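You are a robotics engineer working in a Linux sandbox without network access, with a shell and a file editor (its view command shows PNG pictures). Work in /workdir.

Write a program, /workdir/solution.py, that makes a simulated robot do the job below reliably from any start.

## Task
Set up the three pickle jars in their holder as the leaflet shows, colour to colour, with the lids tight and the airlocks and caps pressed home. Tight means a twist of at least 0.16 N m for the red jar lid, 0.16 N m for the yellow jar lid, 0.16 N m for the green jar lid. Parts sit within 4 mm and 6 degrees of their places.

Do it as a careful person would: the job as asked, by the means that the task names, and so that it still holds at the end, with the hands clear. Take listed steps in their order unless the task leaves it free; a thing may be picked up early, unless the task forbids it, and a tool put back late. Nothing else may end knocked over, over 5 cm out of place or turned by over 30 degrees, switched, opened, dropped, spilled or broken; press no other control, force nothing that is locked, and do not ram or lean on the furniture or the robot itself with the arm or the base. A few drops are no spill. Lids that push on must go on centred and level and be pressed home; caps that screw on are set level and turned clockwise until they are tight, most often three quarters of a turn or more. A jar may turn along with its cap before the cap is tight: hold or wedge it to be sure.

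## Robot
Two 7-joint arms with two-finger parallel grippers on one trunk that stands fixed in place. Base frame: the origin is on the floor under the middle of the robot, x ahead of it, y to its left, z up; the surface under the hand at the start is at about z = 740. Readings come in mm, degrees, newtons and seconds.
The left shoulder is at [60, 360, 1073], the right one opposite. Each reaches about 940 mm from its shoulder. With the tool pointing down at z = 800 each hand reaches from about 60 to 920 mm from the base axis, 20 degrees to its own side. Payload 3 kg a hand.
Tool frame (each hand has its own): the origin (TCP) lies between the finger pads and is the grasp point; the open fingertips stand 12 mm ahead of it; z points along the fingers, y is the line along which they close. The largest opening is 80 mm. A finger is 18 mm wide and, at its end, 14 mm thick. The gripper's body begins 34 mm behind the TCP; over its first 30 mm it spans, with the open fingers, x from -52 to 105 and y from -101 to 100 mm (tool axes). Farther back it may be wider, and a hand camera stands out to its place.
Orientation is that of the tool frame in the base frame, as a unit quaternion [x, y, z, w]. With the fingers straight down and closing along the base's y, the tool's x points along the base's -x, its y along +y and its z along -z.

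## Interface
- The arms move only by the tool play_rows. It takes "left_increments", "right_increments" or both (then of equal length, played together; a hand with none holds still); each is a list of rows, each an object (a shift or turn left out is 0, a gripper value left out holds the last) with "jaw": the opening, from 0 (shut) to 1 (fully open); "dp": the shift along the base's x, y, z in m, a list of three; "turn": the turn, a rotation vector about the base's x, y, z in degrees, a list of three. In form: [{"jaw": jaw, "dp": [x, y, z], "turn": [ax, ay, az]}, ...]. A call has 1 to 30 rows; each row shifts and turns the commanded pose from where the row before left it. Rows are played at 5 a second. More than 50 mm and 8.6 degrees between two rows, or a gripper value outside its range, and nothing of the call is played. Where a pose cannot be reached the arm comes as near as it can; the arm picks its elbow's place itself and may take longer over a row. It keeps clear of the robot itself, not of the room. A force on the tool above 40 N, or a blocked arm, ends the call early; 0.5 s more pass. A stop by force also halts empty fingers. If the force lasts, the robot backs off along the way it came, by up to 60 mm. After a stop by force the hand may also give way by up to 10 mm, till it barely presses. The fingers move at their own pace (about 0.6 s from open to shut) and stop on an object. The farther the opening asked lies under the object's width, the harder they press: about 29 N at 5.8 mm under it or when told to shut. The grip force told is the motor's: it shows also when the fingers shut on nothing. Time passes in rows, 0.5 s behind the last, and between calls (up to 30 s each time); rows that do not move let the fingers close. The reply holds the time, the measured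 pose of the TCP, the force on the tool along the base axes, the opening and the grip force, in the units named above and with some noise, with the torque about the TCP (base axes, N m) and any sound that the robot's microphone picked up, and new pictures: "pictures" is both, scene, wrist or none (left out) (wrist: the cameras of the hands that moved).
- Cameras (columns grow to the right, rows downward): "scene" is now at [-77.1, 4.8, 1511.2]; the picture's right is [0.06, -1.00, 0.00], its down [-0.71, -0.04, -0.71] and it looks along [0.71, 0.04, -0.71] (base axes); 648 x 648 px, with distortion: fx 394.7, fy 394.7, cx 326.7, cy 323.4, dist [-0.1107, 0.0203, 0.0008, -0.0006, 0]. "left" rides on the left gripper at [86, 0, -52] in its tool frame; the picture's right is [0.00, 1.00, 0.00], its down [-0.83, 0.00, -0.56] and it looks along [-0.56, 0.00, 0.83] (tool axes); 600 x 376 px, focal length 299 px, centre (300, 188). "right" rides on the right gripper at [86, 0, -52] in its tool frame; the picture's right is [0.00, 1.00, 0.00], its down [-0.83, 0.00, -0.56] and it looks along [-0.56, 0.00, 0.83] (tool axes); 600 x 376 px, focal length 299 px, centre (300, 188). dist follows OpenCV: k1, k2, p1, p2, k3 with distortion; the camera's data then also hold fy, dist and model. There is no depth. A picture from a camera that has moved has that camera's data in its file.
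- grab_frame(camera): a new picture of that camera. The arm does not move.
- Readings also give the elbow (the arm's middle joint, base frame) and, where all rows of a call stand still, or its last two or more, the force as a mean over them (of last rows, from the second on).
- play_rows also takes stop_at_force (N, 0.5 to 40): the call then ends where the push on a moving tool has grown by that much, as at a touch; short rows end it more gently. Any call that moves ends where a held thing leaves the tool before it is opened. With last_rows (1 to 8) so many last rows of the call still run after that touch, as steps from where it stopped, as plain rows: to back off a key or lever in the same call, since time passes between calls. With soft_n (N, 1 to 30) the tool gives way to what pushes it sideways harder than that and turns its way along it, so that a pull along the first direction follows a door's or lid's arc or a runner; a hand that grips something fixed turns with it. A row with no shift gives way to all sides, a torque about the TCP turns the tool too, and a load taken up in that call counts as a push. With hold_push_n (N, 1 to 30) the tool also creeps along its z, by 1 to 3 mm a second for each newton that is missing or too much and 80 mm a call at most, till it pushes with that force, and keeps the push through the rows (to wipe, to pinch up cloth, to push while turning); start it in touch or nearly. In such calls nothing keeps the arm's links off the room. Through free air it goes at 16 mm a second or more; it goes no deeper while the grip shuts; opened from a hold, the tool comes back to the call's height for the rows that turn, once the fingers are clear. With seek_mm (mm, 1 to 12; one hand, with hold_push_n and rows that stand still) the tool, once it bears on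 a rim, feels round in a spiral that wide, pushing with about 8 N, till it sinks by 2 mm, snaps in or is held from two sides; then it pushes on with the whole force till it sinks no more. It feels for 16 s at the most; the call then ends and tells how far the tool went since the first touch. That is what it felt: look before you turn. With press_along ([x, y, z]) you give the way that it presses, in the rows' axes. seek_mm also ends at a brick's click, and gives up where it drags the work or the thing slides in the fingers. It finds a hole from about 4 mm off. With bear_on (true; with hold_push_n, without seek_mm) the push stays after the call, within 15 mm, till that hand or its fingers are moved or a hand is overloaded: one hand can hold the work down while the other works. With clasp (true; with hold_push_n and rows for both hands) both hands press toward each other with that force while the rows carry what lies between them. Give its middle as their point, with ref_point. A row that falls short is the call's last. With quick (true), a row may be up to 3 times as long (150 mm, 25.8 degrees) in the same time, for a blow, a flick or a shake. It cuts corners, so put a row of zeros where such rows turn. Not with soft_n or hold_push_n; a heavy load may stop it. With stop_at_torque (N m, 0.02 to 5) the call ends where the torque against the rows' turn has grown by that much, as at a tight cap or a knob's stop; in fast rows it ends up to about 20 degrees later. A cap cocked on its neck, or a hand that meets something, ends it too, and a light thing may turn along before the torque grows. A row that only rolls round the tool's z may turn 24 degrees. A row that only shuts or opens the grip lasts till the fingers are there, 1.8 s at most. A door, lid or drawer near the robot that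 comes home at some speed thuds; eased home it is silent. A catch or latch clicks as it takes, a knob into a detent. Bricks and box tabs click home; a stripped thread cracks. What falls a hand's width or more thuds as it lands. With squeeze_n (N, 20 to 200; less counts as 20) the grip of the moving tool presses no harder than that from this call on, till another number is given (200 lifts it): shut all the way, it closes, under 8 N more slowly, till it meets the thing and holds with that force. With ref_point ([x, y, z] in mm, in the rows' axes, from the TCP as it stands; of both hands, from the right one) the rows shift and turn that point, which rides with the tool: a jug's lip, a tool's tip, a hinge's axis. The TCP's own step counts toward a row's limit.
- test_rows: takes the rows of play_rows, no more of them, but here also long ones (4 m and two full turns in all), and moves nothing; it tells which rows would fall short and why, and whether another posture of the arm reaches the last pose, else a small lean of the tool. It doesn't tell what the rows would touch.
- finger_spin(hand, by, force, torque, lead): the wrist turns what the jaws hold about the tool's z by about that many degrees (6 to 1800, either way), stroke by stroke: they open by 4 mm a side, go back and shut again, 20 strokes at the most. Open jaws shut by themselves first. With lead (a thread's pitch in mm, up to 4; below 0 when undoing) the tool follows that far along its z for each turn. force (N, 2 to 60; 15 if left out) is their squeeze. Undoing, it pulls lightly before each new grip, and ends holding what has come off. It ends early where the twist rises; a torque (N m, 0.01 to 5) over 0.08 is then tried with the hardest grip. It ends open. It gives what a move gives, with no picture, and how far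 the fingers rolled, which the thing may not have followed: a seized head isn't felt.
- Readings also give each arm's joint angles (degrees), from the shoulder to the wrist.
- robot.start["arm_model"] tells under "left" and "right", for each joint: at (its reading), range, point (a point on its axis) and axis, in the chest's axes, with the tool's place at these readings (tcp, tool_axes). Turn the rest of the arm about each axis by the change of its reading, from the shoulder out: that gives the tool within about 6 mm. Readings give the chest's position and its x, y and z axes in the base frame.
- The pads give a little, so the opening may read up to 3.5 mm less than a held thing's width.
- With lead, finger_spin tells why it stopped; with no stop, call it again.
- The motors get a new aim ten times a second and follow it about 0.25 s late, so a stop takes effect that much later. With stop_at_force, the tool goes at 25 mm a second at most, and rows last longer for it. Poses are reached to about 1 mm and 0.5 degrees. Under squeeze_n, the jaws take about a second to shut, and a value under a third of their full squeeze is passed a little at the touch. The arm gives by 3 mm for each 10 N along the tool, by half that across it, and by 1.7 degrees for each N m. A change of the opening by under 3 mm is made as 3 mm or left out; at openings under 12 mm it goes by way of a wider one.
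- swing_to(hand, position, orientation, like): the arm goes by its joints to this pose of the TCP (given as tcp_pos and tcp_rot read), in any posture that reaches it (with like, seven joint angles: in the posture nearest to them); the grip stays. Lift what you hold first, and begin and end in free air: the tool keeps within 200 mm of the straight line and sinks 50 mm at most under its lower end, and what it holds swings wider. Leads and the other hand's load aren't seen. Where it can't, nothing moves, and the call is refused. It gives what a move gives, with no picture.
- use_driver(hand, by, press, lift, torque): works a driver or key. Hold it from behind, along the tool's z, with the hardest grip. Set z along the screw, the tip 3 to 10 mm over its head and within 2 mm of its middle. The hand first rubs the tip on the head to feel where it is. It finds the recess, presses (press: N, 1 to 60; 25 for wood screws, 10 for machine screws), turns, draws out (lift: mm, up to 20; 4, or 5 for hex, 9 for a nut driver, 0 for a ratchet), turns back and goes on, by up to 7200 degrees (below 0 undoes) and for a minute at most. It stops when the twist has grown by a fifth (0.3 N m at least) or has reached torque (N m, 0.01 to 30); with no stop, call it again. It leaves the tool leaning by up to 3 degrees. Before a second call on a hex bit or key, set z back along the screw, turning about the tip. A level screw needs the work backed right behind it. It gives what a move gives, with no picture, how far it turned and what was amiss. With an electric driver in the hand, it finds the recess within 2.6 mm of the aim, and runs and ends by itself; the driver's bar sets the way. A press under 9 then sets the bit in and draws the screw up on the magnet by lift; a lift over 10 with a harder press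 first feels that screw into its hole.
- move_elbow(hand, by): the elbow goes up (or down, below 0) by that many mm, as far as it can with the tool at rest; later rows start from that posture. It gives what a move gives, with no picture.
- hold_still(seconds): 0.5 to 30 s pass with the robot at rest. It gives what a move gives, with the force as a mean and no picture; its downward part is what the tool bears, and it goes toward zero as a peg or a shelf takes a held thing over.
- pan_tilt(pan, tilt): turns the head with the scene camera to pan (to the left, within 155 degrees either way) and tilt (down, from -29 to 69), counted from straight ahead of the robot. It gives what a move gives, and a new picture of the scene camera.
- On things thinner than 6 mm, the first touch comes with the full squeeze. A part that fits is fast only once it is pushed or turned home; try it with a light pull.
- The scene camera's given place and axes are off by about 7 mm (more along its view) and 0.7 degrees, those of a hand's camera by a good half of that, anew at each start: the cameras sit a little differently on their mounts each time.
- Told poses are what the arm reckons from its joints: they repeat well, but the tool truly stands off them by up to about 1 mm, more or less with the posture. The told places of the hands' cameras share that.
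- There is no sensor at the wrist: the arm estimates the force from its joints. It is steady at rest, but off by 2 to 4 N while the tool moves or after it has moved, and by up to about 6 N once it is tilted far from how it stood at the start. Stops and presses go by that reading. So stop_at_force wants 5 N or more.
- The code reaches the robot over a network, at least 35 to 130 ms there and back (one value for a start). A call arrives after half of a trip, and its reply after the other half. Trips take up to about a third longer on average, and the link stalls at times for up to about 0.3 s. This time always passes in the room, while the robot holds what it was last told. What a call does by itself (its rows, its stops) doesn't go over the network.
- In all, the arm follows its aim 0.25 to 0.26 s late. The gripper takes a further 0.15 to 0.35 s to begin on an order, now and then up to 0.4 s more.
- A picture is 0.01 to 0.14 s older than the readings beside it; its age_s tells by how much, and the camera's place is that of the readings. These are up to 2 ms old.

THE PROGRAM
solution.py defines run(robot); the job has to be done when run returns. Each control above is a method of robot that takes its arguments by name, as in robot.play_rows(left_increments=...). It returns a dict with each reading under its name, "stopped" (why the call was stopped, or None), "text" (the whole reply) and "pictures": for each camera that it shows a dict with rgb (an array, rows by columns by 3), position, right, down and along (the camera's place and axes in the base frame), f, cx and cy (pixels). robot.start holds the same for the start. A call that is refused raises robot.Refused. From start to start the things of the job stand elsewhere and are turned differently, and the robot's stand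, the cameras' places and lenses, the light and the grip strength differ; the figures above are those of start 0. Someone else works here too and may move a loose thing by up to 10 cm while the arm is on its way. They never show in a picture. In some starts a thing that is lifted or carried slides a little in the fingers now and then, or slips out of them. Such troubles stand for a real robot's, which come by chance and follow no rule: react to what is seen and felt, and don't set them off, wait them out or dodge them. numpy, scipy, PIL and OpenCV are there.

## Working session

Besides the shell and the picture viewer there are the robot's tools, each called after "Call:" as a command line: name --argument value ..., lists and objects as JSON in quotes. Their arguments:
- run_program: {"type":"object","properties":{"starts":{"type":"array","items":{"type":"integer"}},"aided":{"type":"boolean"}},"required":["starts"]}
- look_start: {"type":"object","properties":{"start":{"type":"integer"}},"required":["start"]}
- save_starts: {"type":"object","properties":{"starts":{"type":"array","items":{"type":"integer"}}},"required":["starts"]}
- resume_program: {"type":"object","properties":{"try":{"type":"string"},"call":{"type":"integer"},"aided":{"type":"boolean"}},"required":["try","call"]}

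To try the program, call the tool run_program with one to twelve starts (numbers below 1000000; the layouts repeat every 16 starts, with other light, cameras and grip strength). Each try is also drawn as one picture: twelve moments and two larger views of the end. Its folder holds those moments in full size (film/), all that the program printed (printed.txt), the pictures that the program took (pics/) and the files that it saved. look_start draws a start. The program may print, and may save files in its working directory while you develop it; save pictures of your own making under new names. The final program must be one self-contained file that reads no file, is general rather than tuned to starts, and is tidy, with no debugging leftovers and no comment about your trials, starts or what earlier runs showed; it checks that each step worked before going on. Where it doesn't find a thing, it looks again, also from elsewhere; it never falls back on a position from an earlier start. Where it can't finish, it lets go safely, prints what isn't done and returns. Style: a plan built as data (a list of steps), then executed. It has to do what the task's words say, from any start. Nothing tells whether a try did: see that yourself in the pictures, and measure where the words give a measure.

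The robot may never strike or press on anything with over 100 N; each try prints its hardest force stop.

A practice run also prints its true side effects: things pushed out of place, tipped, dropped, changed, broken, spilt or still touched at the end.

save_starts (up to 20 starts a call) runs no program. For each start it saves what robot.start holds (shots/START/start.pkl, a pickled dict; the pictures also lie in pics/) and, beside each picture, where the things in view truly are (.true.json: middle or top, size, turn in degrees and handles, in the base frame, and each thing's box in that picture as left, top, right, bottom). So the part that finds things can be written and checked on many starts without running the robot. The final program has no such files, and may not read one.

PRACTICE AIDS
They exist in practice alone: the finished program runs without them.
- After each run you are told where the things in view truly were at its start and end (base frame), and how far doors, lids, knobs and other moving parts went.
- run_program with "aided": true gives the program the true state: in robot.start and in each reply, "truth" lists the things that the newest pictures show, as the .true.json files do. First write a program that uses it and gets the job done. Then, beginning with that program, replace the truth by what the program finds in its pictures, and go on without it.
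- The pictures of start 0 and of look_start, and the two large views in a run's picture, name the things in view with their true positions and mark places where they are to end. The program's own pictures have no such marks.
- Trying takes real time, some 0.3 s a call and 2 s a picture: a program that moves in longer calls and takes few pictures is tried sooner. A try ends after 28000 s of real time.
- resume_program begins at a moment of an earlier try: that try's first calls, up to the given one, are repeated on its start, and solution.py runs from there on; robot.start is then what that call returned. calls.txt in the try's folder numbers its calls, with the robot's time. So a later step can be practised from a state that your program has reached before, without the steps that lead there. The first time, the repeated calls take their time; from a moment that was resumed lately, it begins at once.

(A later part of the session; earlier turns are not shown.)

```bash
cd /workdir; cat dev/src/50_planner.py
```

```text
# ---------------------------------------------------------------- choosing grips and ways

AZIMUTHS = np.arange(0, 360, 15)
AROUND = np.array([pose_of(rotation=turned(a)) for a in AZIMUTHS])
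HOVER = 60.0                       # how high over a grip the hand stops to look
PLAY = 18.0                        # how much wider than a thing the fingers open for it
EASY = 3.0                         # the cost up to which a pose of the tool counts as easy
TOPPLE = 55.0                      # a lean from which a flat thing falls upright
DETOUR = 3.0                       # the cost of putting a thing down on its way


@dataclass
class Hold:
    """A way to hold a thing, which can be turned about the thing's axis."""
    grip: Grip
    tool: np.ndarray               # the tool's pose in the thing's frame
    opening: float
    cost: float
    skew: float = 0.0              # how far the fingers stand from square to the thing

    @property
    def slant(self):
        return 180 - lean(self.tool)

    def suits(self, pose):
        return self.grip.leans[0] <= lean(pose) <= self.grip.leans[1]


@dataclass
class Move:
    """Taking a thing with a hand and putting it into its seat (spot None) or down at a spot."""
    cost: float
    hand: Hand = None
    hold: Hold = None
    spot: np.ndarray = None


def cheapest(moves):
    return min(moves, key=lambda move: move.cost, default=Move(np.inf))


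def square_holds(shape, sides=(0,), plays=(PLAY,)):
    """Holds straight across a thing; the fingertips stop short of the far end of each grip."""
    holds = []
    for grip, slant, side, play in product(shape.grips, range(-175, 181, 5), sides, plays):
        for back in grip.backs if abs(slant) <= grip.slant else ():
            rotation = pointing(side, slant)
            overhang = 1.5 + abs(rotation[2]) @ [9, 0, 12]
            height = grip.low + overhang if abs(slant) <= 90 else grip.high - overhang
            holds.append(Hold(grip, pose_of(UP * height - back * rotation[:, 2], rotation),
                              grip.width + play, grip.cost + 0.4 * (back - grip.backs[0]) + 0.12 * (PLAY - play)
                              + 0.045 * max(slant, 0) * (slant < 70)))
    return holds


def skewed_holds(shape):
    """Holds aslant over a lying airlock, for where there is no room for the hand across it."""
    heights = np.linspace(0, shape.height, 91)
    radii = np.interp(heights, *np.transpose(AIRLOCK_PROFILE)[::-1])
    outline = np.concatenate([np.c_[0 * radii, share * radii, heights] for share in np.linspace(-1, 1, 17)])
    holds = []
    for middle, way, skew, side in product((49, 57, 65, 73), (-90, 90), range(-70, 71, 5), (0, 5, 10)):
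        along, across = ((outline - UP * middle) @ (pointing(0, way) @ turned(skew))[:, :2]).T
        for tilt, back in product(range(-40, 41, 10), (0, 3, 6)):
            cosine, sine = np.cos(np.radians(tilt)), abs(np.sin(np.radians(tilt)))
            between_pads = across[abs(along) < 9 / cosine + 2]
            span, offset = np.ptp(between_pads), (between_pads.min() + between_pads.max()) / 2
            if skew and span < 75 and abs(offset) < 12 and back + 9 * sine < 9 * cosine:
                rotation = pointing(side, way) @ turned(skew, tilt)
                holds.append(Hold(shape.grips[0], pose_of(UP * middle + rotation @ (0, offset, -back), rotation),
                                  min(5 * np.ceil(span / 5) + 10, 80),
                                  0.5 + 0.035 * abs(skew) + 0.3 * back + 0.05 * abs(middle - 61), skew))
    return holds


def face_holds(shape):
    """Holds by the two faces of a flat thing that stands on its edge."""
    grip = Grip(shape.disc, 0, shape.disc, final=False, leans=(50, 130))
    holds = []
    for way, skew, tilt in product((-90, 90), range(-45, 46, 15), range(-40, 41, 10)):
        rotation = pointing(0, way) @ turned(90 + skew, tilt)
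        span = (shape.disc + 2 * shape.girth * abs(np.sin(np.radians(skew))) * 0.6) / np.cos(np.radians(skew))
        place = UP * shape.disc / 2 - (shape.girth - 7) * rotation[:, 2]
        holds.append(Hold(grip, pose_of(place, rotation), min(5 * np.ceil(span / 5) + 25, 80),
                          1.5 + 0.04 * abs(skew) + 0.02 * abs(tilt)))
    return holds


@cache
def holds_of(kind, thorough=False):
    shape = SHAPES[kind]
    if not thorough:
        return square_holds(shape)
    odd = skewed_holds(shape) if kind == "airlock" else face_holds(shape) if shape.disc else []
    return square_holds(shape, (0, 5, 10), (PLAY, 10)) + odd


class Planner:
    """Weighs the ways to move one thing among the others."""

    def __init__(self, hands, things, thing, hosts, home):
        self.hands, self.thing, self.holder, self.home = hands, thing, hosts[0], home
        self.others = [other for other in things if other.key != thing.key]
        self.around = Room([other for other in self.others if other.key not in {host.key for host in hosts[1:]}
                            or not other.placed])

    def costs(self, hand, tools, openings, room, lift):
        """How awkward each pose of the tool is (infinite: impossible), and the joint angles for it."""
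        arm = hand.arm
        tilt = np.degrees(np.arccos(np.clip(-tools[:, 2, 2], -1, 1)))
        stretch = np.maximum(arm.stretch(tools), arm.stretch(shifted(tools, UP * lift)))
        tips = tools[:, 2, 3] - 9 * abs(tools[:, 2, 0]) - (openings / 2 + 14) * abs(tools[:, 2, 1]) + 12 * tools[:, 2, 2]
        costs = (tilt / 40) ** 2 + 3 * ramp(stretch, 690, 718) ** 2
        costs += 3 * ramp(-hand.side * (tools[:, 1, 3] - arm.WRIST[1] * tools[:, 1, 2]), 120, 300)
        for miss in hand.misses:
            costs += 4 * ((np.linalg.norm((tools - miss)[:, :3, 3], axis=1) < 90)
                          & ((tools * miss)[:, :3, :3].sum((1, 2)) > 1 + 2 * np.cos(np.radians(25))))
        costs[(tilt > 67) | (stretch > 718) | (tips < TABLE + 1)] = np.inf
        for opening in np.unique(openings):
            some = np.flatnonzero(np.isfinite(costs) & (openings == opening))
            costs[some] += self.around.tightness(apply(tools[some], finger_points(opening)))
        some = np.flatnonzero(np.isfinite(costs))
        for part in np.array_split(some, len(some) // 400 + 1):
            costs[part] += room.tightness(apply(tools[part], BODY_POINTS))
        some = np.flatnonzero(np.isfinite(costs))
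        angles = np.zeros((len(tools), 7))
        if len(some):
            angles[some], missed = arm.solve(tools[some])
            leeway = arm.leeway(angles[some])
            costs[some] += np.where((missed > 1.5) | (leeway < 5), np.inf, 3 * ramp(-leeway, -20, -5))
            costs[some] += room.tightness(arm.limbs(angles[some]), LIMB_RADIUS)
        return costs, angles

    def table(self, hand, holds, pose, lift=HOVER, blind=6.0):
        """The cost and the joint angles of each hold, from each side, with the thing at a pose.

        A jar is told by its labels, so a hold from which the camera sees none costs extra.
        """
        tools = (pose @ AROUND @ np.array([hold.tool for hold in holds])[:, None]).reshape(-1, 4, 4)
        openings = np.repeat([hold.opening for hold in holds], len(AROUND))
        costs, angles = self.costs(hand, tools, openings, Room(self.others + [self.thing.at(pose)]), lift)
        if self.thing.kind == "jar":
            sight = apply(inverse(pose), apply(shifted(tools, UP * lift), CAMERA[None])[:, 0]) - 58 * UP
            costs += blind * ramp((29 - abs(sight[:, :2]).max(1)) / np.linalg.norm(sight, axis=1), -0.34, -0.22)
        return costs.reshape(len(holds), -1), angles.reshape(len(holds), -1, 7)

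    def seating(self, hand, holds):
        """The same for the thing in its seat, where the camera should face the holder's marks."""
        costs, angles = self.table(hand, holds, self.home, self.thing.shape.seat.depth + 25, blind=40.0)
        cameras = (self.home @ AROUND @ np.array([hold.tool for hold in holds])[:, None])[..., :3, 0]
        along, across = np.moveaxis(cameras @ self.holder.pose[:3, :2], -1, 0)
        return costs + 0.8 * abs(along) + 0.2 * (1 + across), angles

    def pairing(self, hand, holds, take, put, spot=None):
        """The best hold and sides for a take and a put, both given as tables."""
        (take_costs, take_angles), (put_costs, put_angles) = take, put
        totals = (take_costs[:, :, None] + put_costs[:, None] + np.array([hold.cost for hold in holds])[:, None, None]
                  + 0.25 * abs(take_angles[:, :, None, 6] - put_angles[:, None, :, 6])
                  + 0.1 * abs(take_angles[:, :, None, 6] - hand.angles[6]))
        if not self.thing.shape.round and spot is None:
            totals[:, (AZIMUTHS[:, None] - AZIMUTHS) % 90 > 0] = np.inf
        best, taken, put = np.unravel_index(np.argmin(totals), totals.shape)
        return Move(totals.min(), hand, replace(holds[best], tool=AROUND[taken] @ holds[best].tool),
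                    None if spot is None else spot @ AROUND[put] @ AROUND[taken].T)

    @cached_property
    def seatings(self):
        """For each hand: the holds with which it can seat the thing, and their table."""
        holds = [hold for hold in holds_of(self.thing.kind)
                 if hold.grip.final and hold.slant < self.thing.shape.seat.slant + 1]
        return self.usable(holds, lambda hand: self.seating(hand, holds), len(holds))

    @cached_property
    def takes(self):
        """For each hand: the best holds with which it can take the thing, and their table."""
        for thorough in (False, True):
            holds = [hold for hold in holds_of(self.thing.kind, thorough) if hold.suits(self.thing.pose)]
            takes = self.usable(holds, lambda hand: self.table(hand, holds, self.thing.pose), 150)
            if self.least(takes) < EASY:
                break
        return takes

    def usable(self, holds, table, most):
        usable = []
        for hand in self.hands:
            costs, angles = table(hand)
            totals = costs.min(1) + [hold.cost for hold in holds]
            best = np.argsort(totals)[:min(most, np.isfinite(totals).sum())]
            if len(best):
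                usable.append((hand, [holds[k] for k in best], (costs[best], angles[best])))
        return usable

    @staticmethod
    def least(takes):
        return min((costs[0].min() + holds[0].cost for _, holds, (costs, _) in takes), default=np.inf)

    @property
    def difficulty(self):
        """The cost of taking the thing at all."""
        return self.least(self.takes)

    def straight(self, start):
        """The best move from a pose straight into the seat."""
        return cheapest(self.pairing(hand, holds, self.table(hand, holds, start), put)
                        for hand, holds, put in self.seatings if holds[0].suits(start))

    def relay(self, spot):
        """The best move from where the thing lies to a pose on the table."""
        return cheapest(self.pairing(hand, holds, take, self.table(hand, holds, spot), spot)
                        for hand, holds, take in self.takes)

    def spots(self):
        """Free places on the table in easy reach, those on the thing's way first."""
        grid = corners(range(380, 720, 20), range(-460, 461, 20), (TABLE + 1,))
        crowding = Room(self.others).tightness(grid[:, None], 30 + 0.7 * self.thing.shape.radius)
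        way = sum(np.linalg.norm(grid[:, :2] - end[:2], axis=1) for end in (self.thing.middle, self.home[:3, 3]))
        costs = crowding + way / 150 + np.linalg.norm(grid[:, :2] - (480, 0), axis=1) / 200
        costs += 4 * ramp(-np.linalg.norm(self.holder.points[:, None, :2] - grid[:, :2], axis=2).min(0), -130, -60)
        for miss in (miss for hand in self.hands for miss in hand.misses):
            costs += 4 * (np.linalg.norm(grid[:, :2] - miss[:2, 3], axis=1) < 90)
        return spaced(grid[np.argsort(costs)[:np.isfinite(costs).sum()], :2], 90)[:10]

    def detour(self, later=None):
        """The best move to a spot from where the thing can be seated, as things will stand later."""
        shape, best = self.thing.shape, Move(np.inf)
        if not self.takes:
            return best
        rest = shape.rests[0]
        for xy in self.spots():
            for yaw in range(0, 360, 45) if rest else (heading(self.holder.pose[:3, 0]),):
                spot = shape.resting(xy, turned(yaw, rest))
                onward = (later or self).straight(spot).cost + DETOUR
                if onward + self.difficulty < best.cost:
                    move = self.relay(spot)
                    best = cheapest([best, replace(move, cost=move.cost + onward)])
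            if best.cost < self.difficulty + DETOUR + 6:
                break
        return best

    def setting_at(self, tilt):
        """The best move that sets the thing down at a lean, from where it has yet to be righted."""
        best = Move(np.inf)
        for xy in self.spots():
            best = cheapest([best] + [self.relay(self.thing.shape.resting(xy, turned(yaw, tilt)))
                                      for yaw in range(0, 360, 45)])
            if best.cost < self.difficulty + 8:
                break
        return replace(best, cost=best.cost + DETOUR + tilt / 15)

    def choose(self):
        """The best next move on the thing's way to its seat."""
        tilt, best = lean(self.thing.pose), self.straight(self.thing.pose)
        if best.cost > 7:
            best = cheapest([best, self.detour()])
        if best.cost > 10 and self.takes and self.thing.shape.disc and 10 < tilt < 150:
            best = cheapest([best, self.setting_at(min(TOPPLE, tilt))])
        if np.isinf(best.cost) and self.takes and tilt > 45:
            best = self.setting_at(90)
        return best

    def put_away(self, hand, hold):
        """The best move that puts the thing down as it is held."""
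        moves = []
        for (later, rest), xy in product(enumerate(self.thing.shape.rests), self.spots()[:4]):
            for yaw in range(0, 360, 45) if rest % 180 else (0,):
                spot = self.thing.shape.resting(xy, turned(yaw, rest))
                costs = self.table(hand, [hold], shifted(spot, UP * 4))[0][0]
                moves.append(Move(costs.min() + DETOUR * later, hand, hold, spot @ AROUND[np.argmin(costs)]))
        return cheapest(moves)

    def side(self, hand, hold):
        """The best way for a hand to come to the seat with a hold; the spot is the turn in the seat."""
        costs, angles = self.seating(hand, [hold])
        costs = costs[0] + 0.25 * abs(angles[0, :, 6] - hand.angles[6]) + 0.5 * hand.parked
        if not self.thing.shape.round:
            costs[AZIMUTHS % 90 > 0] = np.inf
        return Move(costs.min(), hand, hold, AROUND[np.argmin(costs)])
```

```bash
cd /workdir; cat dev/src/60_scene.py
```

```text
# ---------------------------------------------------------------- keeping track of the things

KINDS = ("jar", "weight", "lid", "airlock", "cap")
ORDER = tuple(product(KINDS, ("yellow", "red", "green")))              # the middle jar first
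OVERVIEW = ((340, 420), (610, 420), (610, 140), (340, 140))            # x, and y to the hand's side
CALIBRATION = ((0, -15, 330), (-90, 0, 330), (180, 0, 330), (180, 25, 260), (90, 0, 330), (0, 0, 290))
FROM_AFAR = ((0, -15, 340), (180, 15, 340))
FROM_NEAR = ((0, -10, 170), (180, 15, 170), (90, 0, 170))
FROM_ASIDE = ((-50, 20, 170), (50, 20, 170), (-130, 20, 170), (130, 20, 170), (0, 25, 170))
AT_A_SEAT = ((0, 5, 150), (0, -25, 190), (50, -25, 190))
INSPECTION = ((0, -20, 260), (50, -20, 260), (-50, -20, 260))
SUPPORTS = (TABLE, TABLE + 18, TABLE + 34)                             # the table, the rack, the holder


class Scene:
    """Where the things are, and the looking that finds it out."""

    def __init__(self, robot):
        self.hands = [Hand(robot, name) for name in HANDS]
        self.holder, self.rack, self.leaflet = Thing("holder"), Thing("rack"), Thing("leaflet")
        self.parts = {key: Thing(*key) for key in ORDER}
        self.things = [self.holder, self.rack, self.leaflet, *self.parts.values()]

    def room(self):
        return Room([thing for thing in self.things if all(thing is not hand.held for hand in self.hands)])

    def hosts(self, part):
        """What a part comes to sit on, from the holder up."""
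        kind = part.shape.seat.host
        if kind == "holder":
            return [self.holder]
        host = self.parts[kind, part.colour]
        return self.hosts(host) + [host]

    def home(self, part):
        """A part's pose when it is seated."""
        host = self.hosts(part)[-1]
        if host is self.holder:
            return host.pose @ pose_of((POCKET[part.colour], 0, part.shape.seat.height))
        return (host.pose if host.placed else self.home(host)) @ pose_of(UP * part.shape.seat.height)

    def planner(self, part, without=None):
        things = [thing for thing in self.things if thing is not without]
        return Planner(self.hands, things, part, self.hosts(part), self.home(part))

    def planner_in_turn(self, part):
        """A planner for the time when all parts before this one are seated."""
        earlier = ORDER[:ORDER.index(part.key)]
        things = [replace(thing, pose=self.home(thing), placed=True) if thing.key in earlier else thing
                  for thing in self.things]
        return Planner(self.hands, things, part, self.hosts(part), self.home(part))

    def park(self, hand):
        if not hand.parked:
            hand.travel(hand.parking, self.room())
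            hand.call("move_elbow", hand=hand.name, by=200)

    def use(self, hand):
        """Get the other hand out of this one's way."""
        for other in self.hands:
            if other is not hand:
                self.park(other)

    def watcher(self, point):
        """The hand to look at a point with: an empty one, and the nearer one of two."""
        return min(self.hands, key=lambda hand: (bool(hand.held), np.linalg.norm(point - hand.arm.shoulder)))

    def picture_from(self, hand, pose):
        """A picture from a pose, in a list; the list is empty if the hand does not get there."""
        try:
            hand.travel(pose, self.room())
        except Trouble as trouble:
            print(f"look: {trouble}")
            return []
        return [hand.look(self.things)]

    def overview(self, hand, yaw=0):
        self.use(hand)
        views = []
        for x, y in OVERVIEW:
            ahead = 150 * (1 - np.cos(np.radians(yaw))) / 2
            pose = hand.arm.drawn_in(pose_of((x + ahead, y * hand.side + 30, HIGH), pointing(yaw)))
            views += self.picture_from(hand, pose)
        return views

    def viewpoint(self, hand, point, yaw, tilt, distance):
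        """A free pose from which the hand's camera looks at a point (None if there is none)."""
        rotation = pointing(heading(point - hand.arm.shoulder) + yaw, tilt)
        pose = pose_of(point - rotation @ (CAMERA + distance * CAMERA_ALONG), rotation)
        poses = np.array([hand.arm.drawn_in(shifted(pose, UP * up)) for up in range(0, 300, 20)])
        angles, missed = hand.arm.solve(poses)
        room = self.room()
        free = (room.clear(apply(poses, hand.bulk), 36) & room.clear(hand.arm.limbs(angles), LIMB_RADIUS + 30)
                & (missed < 1) & (hand.arm.leeway(angles) > 8))
        return poses[np.argmax(free)] if free.any() else None

    def look_round(self, hand, point, stances):
        """Pictures of a point from several sides, each given as (yaw, tilt, distance)."""
        self.use(hand)
        if not hand.held:
            hand.open(80)
        views = []
        for stance in stances:
            pose = self.viewpoint(hand, point, *stance)
            if pose is not None:
                views += self.picture_from(hand, pose)
        return views

    def adopt(self, things, views, anyhow=False, least=0.2):
        """Give things the poses that the pictures bear out best; tells whether all got one."""
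        found = {}
        for thing in things:
            look = thing.kind if thing.kind == "weight" else thing.key
            if look not in found:
                found[look] = candidates(thing, views, *((thing.shape.rests, SUPPORTS) if anyhow else ()))
        offers = [(weight, thing, guess) for thing in things
                  for weight, guess in found[thing.kind if thing.kind == "weight" else thing.key]]
        for thing in things:
            thing.pose = None
        for weight, thing, guess in sorted(offers, key=lambda offer: -offer[0]):
            if thing.pose is None and weight > least:
                foot = np.r_[guess.middle[:2], guess.points[:, 2].min() + 4]
                if "holder" in thing.kind or self.room().clear(foot[None], 0):
                    thing.pose = guess.pose
        return all(thing.pose is not None for thing in things)

    def survey(self):
        """Find the things, and learn how the cameras sit."""
        for hand in self.hands:
            hand.open(80)
            hand.glide(at_height(hand.pose, HIGH))
        views = []
        for yaw in (0, 180):
            for hand in self.hands:
                seen = self.overview(hand, yaw)
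                hand.eye.table = np.median([np.median(log_colours(view.rgb)[:270], (0, 1)) for view in seen], 0)
                views += seen
            self.leaflet.pose = find_leaflet(views)
            bold = [self.holder] + [part for part in self.parts.values() if part.kind in ("jar", "lid", "cap")]
            self.adopt(bold, views, least=-np.inf)
            if self.holder.pose is not None:
                break
        else:
            raise Trouble("the holder is nowhere to be seen")
        for hand in reversed(self.hands):
            views += self.look_round(hand, self.holder.middle, CALIBRATION)
        calibrate([thing for thing in bold if thing.pose is not None], views)
        self.adopt([self.rack, *self.parts.values()], views)
        self.leaflet.pose = find_leaflet(views)
        self.find_lost()

    def find_lost(self):
        for part in self.parts.values():
            if part.pose is None:
                self.search(part)

    def looks(self, trace, views=()):
        """More and more pictures: those at hand, then of a last place, then of the whole table."""
        seen = list(views)
        yield seen
        if trace is not None:
            seen += self.look_round(self.watcher(trace), trace, FROM_AFAR)
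            yield seen
        for yaw, hand in product((0, 180, 90), self.hands):
            seen += self.overview(hand, yaw)
            yield seen

    def search(self, part, views=()):
        """Look for a part that is not where it was."""
        part.lose()
        if part.trace is not None and self.found_in_seat(part):
            return
        examined = []
        for seen in self.looks(part.trace, views):
            points = [part.middle] if self.adopt([part], seen, anyhow=True) else []
            part.pose = None
            points += sightings(part, seen, self.room()) if len(seen) > 1 else []
            fresh = [point for point in points if all(np.linalg.norm(point - old) > 15 for old in examined)]
            for point in spaced(fresh, 40)[:2]:
                examined.append(point)
                if self.examine(part, point):
                    return
        raise Trouble(f"the {part.name} is nowhere to be seen")

    def examine(self, part, point):
        """Look closely at a point; tells whether the part is there, and notes how it lies."""
        hand = self.watcher(point)
        views = self.look_round(hand, point, FROM_NEAR)
        offers = [part.at(part.pose)] if self.adopt([part], views, anyhow=True) else []
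        part.pose = None
        for middle in sightings(part, views, self.room())[:2]:
            offers += tumbled(part, views, middle)
        best = max(offers, key=lambda offer: evidence(offer, views), default=None)
        if best is None or evidence(best, views) < 0.13 * max(len(views), 2):
            return False
        part.pose = righted(best, views).pose
        if part.kind in ("lid", "cap") or part.kind == "jar" and lean(part.pose) > 20:
            for stance in FROM_ASIDE:
                if abs(sum(right_way_round(part, view) for view in views)) < 0.9:
                    views += self.look_round(hand, part.middle, [stance])
        part.pose = at_rest(righted(part, views), views).pose
        if self.in_seat(part):
            part.pose, part.placed = self.home(part), True
        return True

    def in_seat(self, part):
        off = (part.pose - self.home(part))[:3, 3]
        return (all(host.placed for host in self.hosts(part)[1:]) and lean(part.pose) < 10
                and np.linalg.norm(off[:2]) < 6 and abs(off[2]) < part.shape.seat.proud + 1)

    def found_in_seat(self, part):
        """Look whether a part that was lost over its seat has ended up in it."""
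        if not all(host.placed for host in self.hosts(part)[1:]):
            return False
        seated = replace(part, pose=self.home(part), placed=True)
        if np.linalg.norm((seated.middle - part.trace)[:2]) > 70:
            return False
        part.pose = seated.pose
        views = self.look_round(self.watcher(seated.middle), seated.middle, AT_A_SEAT)
        part.placed = any(self.shows_seated(part, view) for view in views)
        if not part.placed:
            part.pose = None
        return part.placed

    def shows_seated(self, part, view):
        """Whether a picture shows a part in its seat, be it home or merely set in."""
        home = self.home(part)
        for proud in (0, part.shape.seat.proud / 2):
            found = fitted(replace(part, pose=shifted(home, UP * proud), placed=True), [view], FROM_CLOSE)
            if matches(found, view) and np.linalg.norm((found.pose - home)[:2, 3]) < 4.5:
                return True
        return False

    def recheck(self, part, view):
        """Lay a loose part on its edges in a close picture; tells False if it fails to show there."""
        found = fitted(part, [view], FROM_CLOSE, WIDE_REACHES)
        if matches(found, view):
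            part.pose = at_height(found.pose, part.pose[2, 3])
        return matches(found, view) or not in_sight(part, view)

    def recheck_holder(self, hand, view):
        """The same for the holder with what is fast in it. If it is gone, it is searched for."""
        plain = [self.holder] + [part for part in self.parts.values() if part.fast and part.kind in ("jar", "lid")]
        move = best_move(plain, [view], IN_STACK, pose_of(self.holder.middle), WIDE_REACHES)
        shares = [share for thing in plain for share in patch_shares(thing.at(move @ thing.pose), view)]
        overall, count = pooled(shares)
        if overall > 0.45 or any(share > 0.7 and number >= 25 and tint.startswith(COLOURS)
                                 for tint, number, share in shares):
            self.move_holder(move @ self.holder.pose)
        elif count >= 40:
            trouble = hand.miss("the holder did not show where it had been")
            self.search_holder()
            raise trouble

    def search_holder(self):
        """Look for the holder; jars that stand in it hide its outline, so their labels count instead."""
        filled = any(part.placed for part in self.parts.values())
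        found = Thing("filled holder" if filled else "holder")
        for seen in self.looks(self.holder.middle):
            if self.adopt([found], seen):
                closer = self.look_round(self.watcher(found.middle), found.middle, FROM_AFAR)
                if self.adopt([found], closer):
                    return self.move_holder(found.pose)
        raise Trouble("the holder is nowhere to be seen")

    def move_holder(self, pose):
        move = at_height(pose, TABLE) @ inverse(self.holder.pose)
        for thing in (self.holder, *[part for part in self.parts.values() if part.placed]):
            thing.pose = move @ thing.pose
```

```bash
cd /workdir; cat dev/src/70_job.py; cat dev/h_log.py; cat dev/lg.py; cat dev/ed.py
```

```text
# ---------------------------------------------------------------- handling the parts

GAP = 10.0                         # how high over its seat a part is lined up
TOUCH = 8.0                        # N
TWIST = 0.3                        # N m, for the lids
THREAD = 4.0                       # mm a turn
LEAST_TURN = 250.0                 # a lid that is tight sooner than this sits cocked
PRESSES = (29.0, 32.0, 35.0)       # N, for the airlocks and the caps
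ATTEMPTS = 8


class Job:
    """The steps of the job, and how to go on when one goes wrong."""

    def __init__(self, robot):
        self.scene = Scene(robot)

    def take(self, part, move):
        """Grip a part and lift it; tells False if it does not lie as the move expects."""
        scene, hand, hold, planned = self.scene, move.hand, move.hold, part.pose
        scene.use(hand)
        hand.open(hold.opening)
        hand.travel(shifted(planned @ hold.tool, UP * HOVER), scene.room())
        view = hand.look(scene.things)
        if not scene.recheck(part, view):
            aim = hand.aim
            scene.search(part, [view])
            if apart(part.pose, planned)[0] < 8:
                hand.misses.append(aim)
            return False
        if np.any(np.greater(apart(part.pose, planned), (5, 5))):
            return False
        tool = part.pose @ hold.tool
        hand.glide(shifted(tool, UP * 45))
        if hand.feel(tool, TOUCH) and hand.pose[2, 3] > tool[2, 3] + 2.5:
            self.give_up(hand, part, f"the hand met something over the {part.name}")
        view = hand.look(scene.things)
        if not scene.recheck(replace(part), view) and tint_share(part, part.pose[None], view)[0] < 0.6:
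            self.give_up(hand, part, f"the {part.name} is not between the fingers")
        widest = hold.opening - 3 if hold.skew else hold.grip.width + 3
        if not (hand.shut() and hold.grip.width - 4.5 < hand.width < widest):
            hand.open(hold.opening)
            self.give_up(hand, part, f"the fingers did not close on the {part.name} as they should")
        hand.sounds = ""
        hand.carry(part, hold)
        hand.rise(HOVER)
        return True

    def give_up(self, hand, part, why):
        hand.rise(HOVER)
        part.lose()
        raise hand.miss(why)

    def regard(self, hand):
        """See how the part sits in the fingers; returns the picture, and whether that bears out the grip."""
        part, view = hand.held, hand.look(self.scene.things)
        found = in_fingers(part, view)
        slight = np.all(np.less(apart(found.pose, part.pose), (4, 4)))
        if matches(found, view, 0.42 if slight else 0.6):
            part.pose = found.pose
            hand.carry(part, hand.hold)
            return view, True
        return view, part.kind == "weight" or not in_sight(part, view)

    def let_go(self, hand, opening):
        hand.open(opening)
        hand.rise(HOVER)
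        return hand.look(self.scene.things)

    def set_down(self, hand, spot, slack=9.0):
        """Put the part in the hand down on the table, and see where it comes to rest.

        A touch that comes sooner than the slack allows means that the spot is not free.
        """
        scene, part = self.scene, hand.held
        tool = spot @ hand.hold.tool
        hand.travel(shifted(tool, UP * 30), scene.room())
        self.regard(hand)
        if np.isfinite(scene.planner(part).table(hand, [hand.hold], shifted(spot, UP * 4))[0][0, 0]):
            tool = spot @ hand.hold.tool
            hand.travel(shifted(tool, UP * 30), scene.room())
        hand.feel(shifted(tool, -UP * 6), TOUCH)
        if hand.pose[2, 3] > tool[2, 3] + slack:
            hand.rise(HOVER)
            raise hand.miss(f"something is in the way where the {part.name} was to be put down")
        part.pose, opening = spot, hand.hold.opening
        if part.shape.disc and abs(lean(spot) - 90) < 5:
            opening = hand.width + 8           # the fingers keep it from rolling off
        view = self.let_go(hand, opening)
        if not scene.recheck(part, view):
            scene.search(part, [view])

    def line_up(self, hand):
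        """Bring the part in the hand right over its seat; returns the tool's pose that seats it."""
        scene, part, side = self.scene, hand.held, None
        for _ in range(6):
            side = side or scene.planner(part).side(hand, hand.hold)
            if np.isinf(side.cost):
                raise Trouble(f"the {part.name} cannot be seated as it is held")
            aim = scene.home(part) @ side.spot @ hand.hold.tool
            hand.travel(shifted(aim, UP * (part.shape.seat.depth + GAP)), scene.room())
            view, borne_out = self.regard(hand)
            if not borne_out:
                raise hand.miss(f"the {part.name} does not show in the fingers as it should")
            scene.recheck_holder(hand, view)
            host = scene.hosts(part)[-1]
            if host.kind in ("jar", "lid"):
                host.pose = at_height(fitted(host, [view], SEATED, (3, 2, 2)).pose, host.pose[2, 3])
            tool = scene.home(part) @ side.spot @ hand.hold.tool
            if np.all(np.less(apart(tool, aim), (2.5, 2.5))):
                return tool
            if np.any(np.greater(apart(tool, aim), (8, 8))):
                side = None
        raise hand.miss(f"the {part.name} could not be lined up with its seat")

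    def lower(self, hand, tool):
        """Lower the part in the hand into its seat; tells whether it went in."""
        part = hand.held
        seat = part.shape.seat
        hand.glide(shifted(tool, UP * (seat.depth + 3)))
        if part.kind == "weight":
            tips = apply(tool, finger_points(hand.width))[:, 2].min()
            tool = shifted(tool, UP * (self.scene.hosts(part)[-1].points[:, 2].max() + 1 - tips))
            hand.feel(tool, TOUCH, 3)
        else:
            hand.feel(shifted(tool, -UP * 3), TOUCH, 3)
        if hand.pose[2, 3] > tool[2, 3] + seat.proud:
            hand.play([{}] * 2, hold_push_n=TOUCH, seek_mm=4, press_along=[0, 0, -1])
        return hand.pose[2, 3] <= tool[2, 3] + seat.proud

    def seat(self, hand):
        """Put the part in the hand into its seat, pressing it home if it snaps in."""
        scene, part = self.scene, hand.held
        for _ in range(3):
            tool = self.line_up(hand)
            if self.lower(hand, tool):
                break
            hand.rise(tool[2, 3] + part.shape.seat.depth + GAP - hand.pose[2, 3])
        else:
            raise hand.miss(f"the {part.name} does not go into its seat")
        if part.kind in ("airlock", "cap") and "snap" not in hand.sounds:
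            if not hand.push(PRESSES[0]) and "snap" not in hand.sounds:
                hand.rise(HOVER + 30)
                scene.search_holder()
                raise Trouble(f"nothing bore the push on the {part.name}")
        self.leave_seated(hand, tool)

    def leave_seated(self, hand, tool):
        """Let go of a part in its seat. A clear airlock hardly shows there; it is felt for later."""
        scene, part = self.scene, hand.held
        part.pose, part.placed, part.fast = tool @ hand.grasp, True, "snap" in hand.sounds
        view = self.let_go(hand, hand.hold.opening)
        if not (part.fast or part.kind == "airlock" or scene.shows_seated(part, view)):
            scene.search(part)

    def relay(self, part, move):
        if self.take(part, move):
            self.set_down(move.hand, move.spot)

    def bring(self, part):
        """Get a part into its seat, by way of the table where that takes another grip."""
        for _ in range(8):
            if part.placed:
                return
            move = self.scene.planner(part).choose()
            if np.isinf(move.cost):
                raise Trouble(f"no way was found to bring the {part.name} to its seat")
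            if move.spot is not None:
                self.relay(part, move)
            elif self.take(part, move):
                self.seat(move.hand)
        raise Trouble(f"the {part.name} did not reach its seat")

    def come_over(self, part, height, opening):
        """Bring a hand over a seated part; returns it and its pose with the TCP so high over the part's foot."""
        scene = self.scene
        hold = Hold(part.shape.grips[0], pose_of(UP * height, pointing()), opening, 0)
        move = cheapest(scene.planner(part).side(hand, hold) for hand in scene.hands)
        if np.isinf(move.cost):
            raise Trouble(f"no hand gets over the {part.name}")
        scene.use(move.hand)
        move.hand.open(opening)
        move.hand.travel(shifted(scene.home(part) @ move.spot @ hold.tool, UP * 30), scene.room())
        scene.recheck_holder(move.hand, move.hand.look(scene.things))
        return move.hand, replace(hold, tool=move.spot @ hold.tool)

    def tighten(self, lid):
        """Turn a lid till it is tight; one that jams high on the neck is taken off and set on anew."""
        scene = self.scene
        hand, hold = self.come_over(lid, 18.5, 76)
        hand.feel(scene.home(lid) @ hold.tool, TOUCH)
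        rolled, stopped = 0.0, None
        while not stopped and rolled < 1000:
            stopped = hand.call("finger_spin", hand=hand.name, by=540, force=25, torque=TWIST, lead=THREAD)
            rolled += max(hand.readings["fingers rolled"], 90)
        view = self.let_go(hand, hold.opening)
        height = fitted(lid.at(scene.home(lid)), [view], UP_THE_NECK).pose[2, 3] - scene.home(lid)[2, 3]
        if not scene.shows_seated(lid, view):
            scene.search(lid)
        elif "torque" in (stopped or "") and (rolled > LEAST_TURN or height < 2):
            lid.fast = True
        else:
            self.unscrew(hand, hold, lid, rolled)

    def unscrew(self, hand, hold, lid, rolled):
        """Undo a lid and seat it again."""
        tool = self.scene.home(lid) @ hold.tool
        hand.travel(shifted(tool, UP * 30), self.scene.room())
        hand.feel(tool, TOUCH)
        hand.call("finger_spin", hand=hand.name, by=-rolled - 90, force=25, torque=2 * TWIST, lead=-THREAD)
        hand.shut()
        lid.pose, lid.placed = hand.pose @ inverse(pose_of(UP * 13.5, pointing())), False
        hand.carry(lid, hold)
        if hand.feel(shifted(hand.pose, UP * 20), TOUCH, 2):
            lid.placed = True
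            self.let_go(hand, hold.opening)
            raise Trouble(f"the {lid.name} does not come off")
        self.seat(hand)

    def press_home(self, part):
        """Press on a part's top with the fingertips till it snaps in, or bears the hardest push at home."""
        hand, hold = self.come_over(part, part.shape.height + 12, 12)
        tool, hand.sounds = self.scene.home(part) @ hold.tool, ""
        hand.feel(shifted(tool, -UP * 3), TOUCH, 3)
        for force in PRESSES[1:]:
            if "snap" not in hand.sounds:
                hand.push(force)
        home = "snap" in hand.sounds or abs(hand.pose[2, 3] - tool[2, 3]) < 2.5
        hand.rise(HOVER)
        if home:
            part.fast = True
        else:
            self.scene.search(part)

    # The steps of the plan.

    def survey(self):
        self.scene.survey()

    def make_room(self):
        """Fetch forward the parts that will be hard to get at once the holder is filled."""
        scene = self.scene
        hemmed = [part for part in scene.parts.values() if scene.planner_in_turn(part).difficulty > 2 * EASY]
        for _ in range(3 * len(hemmed)):
            gains = [(scene.planner(part).difficulty, scene.planner_in_turn(part).difficulty, part) for part in hemmed]
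            gains = [(now, part) for now, later, part in gains if later > max(now + 1, 2 * EASY)]
            if not gains:
                break
            part = min(gains, key=lambda gain: gain[0])[1]
            move = scene.planner(part).detour(scene.planner_in_turn(part))
            if np.isinf(move.cost):
                hemmed.remove(part)
            else:
                self.relay(part, move)

    def set_in(self, part):
        self.bring(part)
        part.fast = True

    def screw_on(self, lid):
        self.bring(lid)
        if not lid.fast:
            self.tighten(lid)

    def push_on(self, part):
        self.bring(part)
        if not part.fast:
            self.press_home(part)

    def inspect(self):
        """Look at the finished jars; a cap that does not show in its seat is searched for."""
        scene = self.scene
        point = scene.holder.middle + UP * 150
        views = scene.look_round(scene.watcher(point), point, INSPECTION)
        for colour in COLOURS:
            cap = scene.parts["cap", colour]
            if not any(scene.shows_seated(cap, view) for view in views):
                scene.search(cap)

    # Going on after a trouble.

    def empty_hands(self):
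        """Put down what the hands hold; what is already in its seat is left there."""
        for hand in self.scene.hands:
            part = hand.held
            if part is None:
                continue
            if self.scene.in_seat(part):
                self.leave_seated(hand, hand.pose)
                continue
            move = self.scene.planner(part).put_away(hand, hand.hold)
            if np.isinf(move.cost):
                raise Trouble(f"there is no place to put the {part.name} down")
            self.set_down(hand, move.spot, np.inf)

    def attempt(self, words, *actions):
        """Do some actions; tells whether they went through without a trouble."""
        try:
            for action in actions:
                action()
        except Trouble as trouble:
            print(f"{words}: {trouble}")
            return False
        return True

    def withdraw(self):
        """Let go of everything and take the hands clear."""
        for _ in range(3):
            self.attempt("let go", self.empty_hands)
            if all([self.attempt("withdraw", partial(self.scene.park, hand)) for hand in self.scene.hands]):
                return


# ---------------------------------------------------------------- the plan

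@dataclass(frozen=True)
class Step:
    words: str
    action: Callable
    parts: tuple = ()


STAGES = {
    "jar": ("stand the {} jar in its pocket", Job.set_in),
    "weight": ("put a weight into the {} jar", Job.set_in),
    "lid": ("screw the {} lid on tight", Job.screw_on),
    "airlock": ("press the {} airlock into its lid", Job.push_on),
    "cap": ("press the {} cap onto its airlock", Job.push_on),
}

PLAN = [Step("find the things", Job.survey),
        Step("fetch forward what the jars would hem in", Job.make_room),
        *[Step(STAGES[kind][0].format(colour), STAGES[kind][1], ((kind, colour),)) for kind, colour in ORDER],
        Step("look the jars over", Job.inspect)]


def run(robot):
    job, tries, finished = Job(robot), Counter(), set()
    scene = job.scene

    def undone():
        return [step for step in PLAN
                if step not in finished or not all(scene.parts[key].fast for key in step.parts)]

    while undone() and tries[undone()[0]] < ATTEMPTS:
        step = undone()[0]
        tries[step] += 1
        mend = [job.empty_hands, scene.find_lost] if finished else []
        if job.attempt(step.words, *mend, partial(step.action, job, *[scene.parts[key] for key in step.parts])):
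            finished.add(step)
    job.withdraw()
    print("Not done: " + "; ".join(step.words for step in undone()) if undone() else "All three jars are set up.")


# ======== development logging (not part of the final program)
import pickle,time,traceback
LOG=[]; STATE={'t':0,'n':0}; TRACE=[]
def say(*a): TRACE.append(' '.join(['%6.1f #%d'%(STATE['t'],STATE['n']),*map(str,a)]))
_print=print
def print(*a):
    say('!!',*a); _print(str(a[0])[:160] if len(a)==1 and 'Traceback' not in str(a[0]) else ' '.join(map(str,a)))
    if 'nowhere' in str(a[0]) or 'passed its limit' in str(a[0]):
        STATE['bad']=STATE.get('bad',0)+1
        if STATE['bad']>=2: STATE['most']=0
def f3(v): return '(%s)'%','.join('%.1f'%x for x in v)
def err(t,view):
    if t.pose is None: return 'none'
    c=[x for x in getattr(view,'truth',None) or [] if x['name'].split()[-1]==t.kind and (t.kind in('weight','holder') or x['name'].startswith(t.colour))]
    s='%s ag %.2f/%d'%(t.name,*agreement(t,view))
    if not c: return s+' at '+f3(t.middle)
    x=min(c,key=lambda x:np.linalg.norm(t.middle-x['centre']))
    return s+' err %s lean %.1f/%s'%(f3(t.middle-x['centre']),lean(t.pose),x.get('tilt'))
def wrap(cls,name,after=None,before=None):
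    old=getattr(cls,name)
    def new(self,*a,**k):
        if before: before(self,*a,**k)
        r=old(self,*a,**k)
        if after: after(self,r,*a,**k)
        return r
    setattr(cls,name,new)
class Enough(BaseException): pass
class Spy:
    def __init__(s,robot): s.r=robot; s.start={**STATE.get('start',{}),**robot.start}; s.Refused=robot.Refused
    def __getattr__(s,n):
        def f(**k):
            if STATE['n']>STATE.get('most',1300): raise Enough()
            STATE['n']+=1; r=getattr(s.r,n)(**k); STATE['t']=r.get('t',STATE['t']); STATE['truth']=r.get('truth')
            h=[l for l in r['text'].splitlines() if l.startswith('heard')]
            if h: say('   ',h)
            if n=='move_elbow': say('    elbow',k['hand'],r[k['hand']+'_elbow'])
            if n=='finger_spin' or 'seek_mm' in k: say('   ',n,[l for l in r['text'].splitlines() if not l.startswith(('left_','right_','chest','head ','t:','truth','left joints','right joints'))][:5],r[k.get('hand') and k['hand']+'_tcp_pos' or [x for x in k if 'incr' in x][0].split('_')[0]+'_tcp_pos'])
            elif r.get('stopped') and 'as was asked' not in r['stopped']: say('    STOP',n,r['stopped'][:150])
            return r
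        return f
def _look(h,v,*a):
    STATE['lastview']=v; v.truth=STATE.get('truth'); v.tag=[f.name for f in traceback.extract_stack()[-6:-2]]
    LOG.append(dict(n=STATE['n'],rgb=v.rgb,told=v.told,tool=v.tool,opening=v.opening,focal=v.focal,centre=v.centre,hand=h.name,truth=v.truth,tag=v.tag,held=h.held and h.held.key,things={t.key:(t.pose,t.placed) for t in v.things}))
wrap(Hand,'look',_look)
wrap(Hand,'vault',before=lambda h,*a:say('   VAULT',h.name))
wrap(Hand,'feel',lambda h,r,p,f,*a:say('    feel',f,'touch' if r else 'free',f3((h.pose-p)[:3,3]),'z %.1f'%h.pose[2,3]))
wrap(Hand,'shut',lambda h,r:say('    shut',h.width,h.readings[h.name+'_gripper_force']))
wrap(Scene,'recheck',lambda S,r,p,v:say('   recheck',r,err(p,v)))
wrap(Scene,'recheck_holder',lambda S,r,h,v:say('   holder',err(S.holder,v)))
wrap(Scene,'search',lambda S,r,t,*a:say('   found',t.name,f3(t.middle),'lean %.0f'%lean(t.pose),'placed'*t.placed),lambda S,t,*a:say('   SEARCH',t.name))
wrap(Scene,'examine',lambda S,r,p,pt:say('   examine',r,f3(pt),err(p,STATE['lastview']) if r else ''))
wrap(Job,'take',before=lambda J,p,m:say('  take',p.name,f3(p.middle),m.hand.name,'slant %.0f skew %d cost %.1f'%(m.hold.slant,m.hold.skew,m.cost),'' if m.spot is None else 'to %s lean %.0f'%(f3(m.spot[:3,3]),lean(m.spot))))
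_if=in_fingers
def in_fingers(t,v):
    r=_if(t,v); a,b=inverse(v.tool)@t.pose,inverse(v.tool)@r.pose; STATE['v']=v
    say('   grasp',err(r,v),'change',f3(apply(b,t.shape.middle)-apply(a,t.shape.middle)),f3(rotation_vector(b[:3,:3]@a[:3,:3].T))); return r
wrap(Job,'line_up',lambda J,r,h:say('   lined',err(J.scene.hosts(h.held)[-1],STATE['v']),'off',f3((r-h.pose)[:2,3]),'z %.1f'%r[2,3]))
wrap(Job,'let_go',lambda J,v,h,o:STATE.update(v=v))
wrap(Job,'seat',lambda J,r,h:say('   seated',err(STATE['p'],STATE['v']),'fast',STATE['p'].fast),lambda J,h:STATE.update(p=h.held))
wrap(Scene,'shows_seated',lambda S,r,p,v:say('   shows',r,err(fitted(p.at(S.home(p)),[v],(1,1,5,.01,.01,.01)),v)))
wrap(Job,'attempt',before=lambda J,w,*a:say('STEP',w))
wrap(Job,'__init__',lambda J,r,robot:STATE.update(job=J))
_run=run
def run(robot):
    t=time.process_time()
    try: _run(Spy(robot))
    except BaseException: print(traceback.format_exc()[-700:])
    J=STATE['job']
    pickle.dump(dict(views=LOG,eyes={h.name:(h.eye.mount,h.eye.table) for h in J.scene.hands}),open('log.pkl','wb'))
    print('cpu %.0f'%(time.process_time()-t),'views',len(LOG),'calls',STATE['n'],'t',STATE['t'])
    open('trace.txt','w').write('\n'.join(TRACE)+'\n')
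# load the views of a logged try
from sol import *
import pickle,glob,sys
from ev3 import crop,sheet
def load(run):
    f=glob.glob(f'/workdir/runs/{run}*/log.pkl')[0]; D=pickle.load(open(f,'rb')); eyes={}
    for h,(m,t) in D['eyes'].items(): eyes[h]=Eye(); eyes[h].mount=m; eyes[h].table=t
    V=[]
    for d in D['views']:
        M=d['told']; T=[Thing(k,c,p,pl) for (k,c),(p,pl) in d['things'].items()]
        v=View(dict(rgb=d['rgb'],right=M[:3,0],down=M[:3,1],along=M[:3,2],position=M[:3,3],f=d['focal'],cx=d['centre'][0],cy=d['centre'][1]),eyes[d['hand']],d['tool'],d['opening'],T)
        v.n=d['n']; v.truth=d['truth']; v.tag=d['tag']; v.held=d['held']; v.T={t.key:t for t in T}; v.hand=d['hand']; V.append(v)
    return V
def show(v,things=(),k=1.0):
    im=v.rgb.copy()
    for t in things:
        if t.pose is None: continue
        P,_,e=edge_errors(t,v,2)
        for p,x in zip(v.project(P),e): cv2.circle(im,tuple(int(round(z)) for z in p),1,(0,0,255) if abs(x)<1.2 else (255,0,255),-1)
    im=cv2.resize(im[::-1,::-1],None,fx=k,fy=k,interpolation=cv2.INTER_AREA); cv2.putText(im,'#%d %s'%(v.n,v.tag[-1]),(4,14),0,.5,(255,255,255),1); return im
if __name__=='__main__':
    V=load(sys.argv[1]); ns=[int(x) for x in sys.argv[2:]]
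    sheet([show(v,[v.T[v.held]] if v.held else []) for v in V if v.n in ns],min(3,len(ns)))
def sub(p,*pairs):
    p='/workdir/dev/src/'+p if '/' not in p else p; s=open(p).read()
    for a,b in pairs:
        assert s.count(a)==1,(p,a,s.count(a)); s=s.replace(a,b)
    open(p,'w').write(s)
def swap(p,start,end,new):
    p='/workdir/dev/src/'+p if '/' not in p else p; s=open(p).read()
    assert s.count(start)==1,(start,s.count(start)); a=s.index(start); b=s.index(end,a+1) if end else len(s)
    open(p,'w').write(s[:a]+new+s[b:])
```

```bash
cd /workdir; cp -r dev/src dev/bak/src_c7a; ls runs | tail -12; ls runs/022_start109; grep -n "STOP\|!!\|take red airlock" runs/022_start109/trace.txt | cut -c1-220; sed -n 1,6p runs/022_start109/calls.txt | cut -c1-250
```

```text
020_start108
021_start102
021_start105
021_start108
022_start109
022_start110
022_start111
022_start112
022_start113
022_start114
022_start115
022_start116
calls.txt
film
film.png
log.pkl
pics
printed.txt
solution.py
trace.txt
154: 583.0 #374   take red airlock (779.5,-148.8,756.0) right slant 90 skew -30 cost 12.7 to (471.8,-231.8,756.0) lean 90
156: 604.0 #382     STOP play_rows stopped in row 6 (right hand): the arm was blocked (forearm on something outside); the commanded pose is now the measured one
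158: 605.1 #383 !! press the red airlock into its lid: the hand met something over the red airlock
163: 641.8 #408   take red airlock (779.6,-148.6,756.0) right slant 90 skew -40 cost 12.9 to (471.8,-231.8,756.0) lean 90
166: 666.9 #416 !! press the red airlock into its lid: the hand met something over the red airlock
171: 702.0 #441   take red airlock (779.6,-148.2,756.0) right slant 86 skew 65 cost 14.1 to (471.8,-231.8,756.0) lean 90
173: 724.4 #447     STOP play_rows stopped in row 9 (right hand): the arm was blocked (forearm on something outside); the commanded pose is now the measured one
175: 725.4 #448 !! press the red airlock into its lid: the hand met something over the red airlock
180: 758.6 #472   take red airlock (779.2,-148.2,756.0) right slant 80 skew -60 cost 15.4 to (471.8,-131.8,756.0) lean 90
181: 779.0 #475     STOP play_rows stopped in row 3 (right hand): the arm was blocked (forearm on something outside); the commanded pose is now the measured one
182: 779.0 #475 !! press the red airlock into its lid: stopped in row 3 (right hand): the arm was blocked (forearm on something outside); the commanded pose is now the measured one
184: 779.0 #475   take red airlock (779.2,-148.2,756.0) right slant 90 skew 0 cost 16.0 to (471.8,-231.8,756.0) lean 90
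186: 807.7 #484     STOP play_rows stopped in row 9 (right hand): the arm was blocked (forearm on something outside); the commanded pose is now the measured one
188: 808.7 #485 !! press the red airlock into its lid: the hand met something over the red airlock
193: 845.0 #510   take red airlock (779.4,-148.1,756.0) right slant 86 skew 65 cost 16.3 to (440.0,-145.0,756.0) lean 90
204: 924.4 #552   take red airlock (415.3,-114.3,756.0) left slant 65 skew 0 cost 6.8 
283:1133.9 #694 !! All three jars are set up.
284:1133.9 #694 !! cpu 189 views 131 calls 694 t 1133.9
1 1.0 s play_rows
2 2.0 s play_rows
3 2.1 s test_rows
4 4.1 s play_rows
5 4.9 s play_rows
6 6.1 s move_elbow
```

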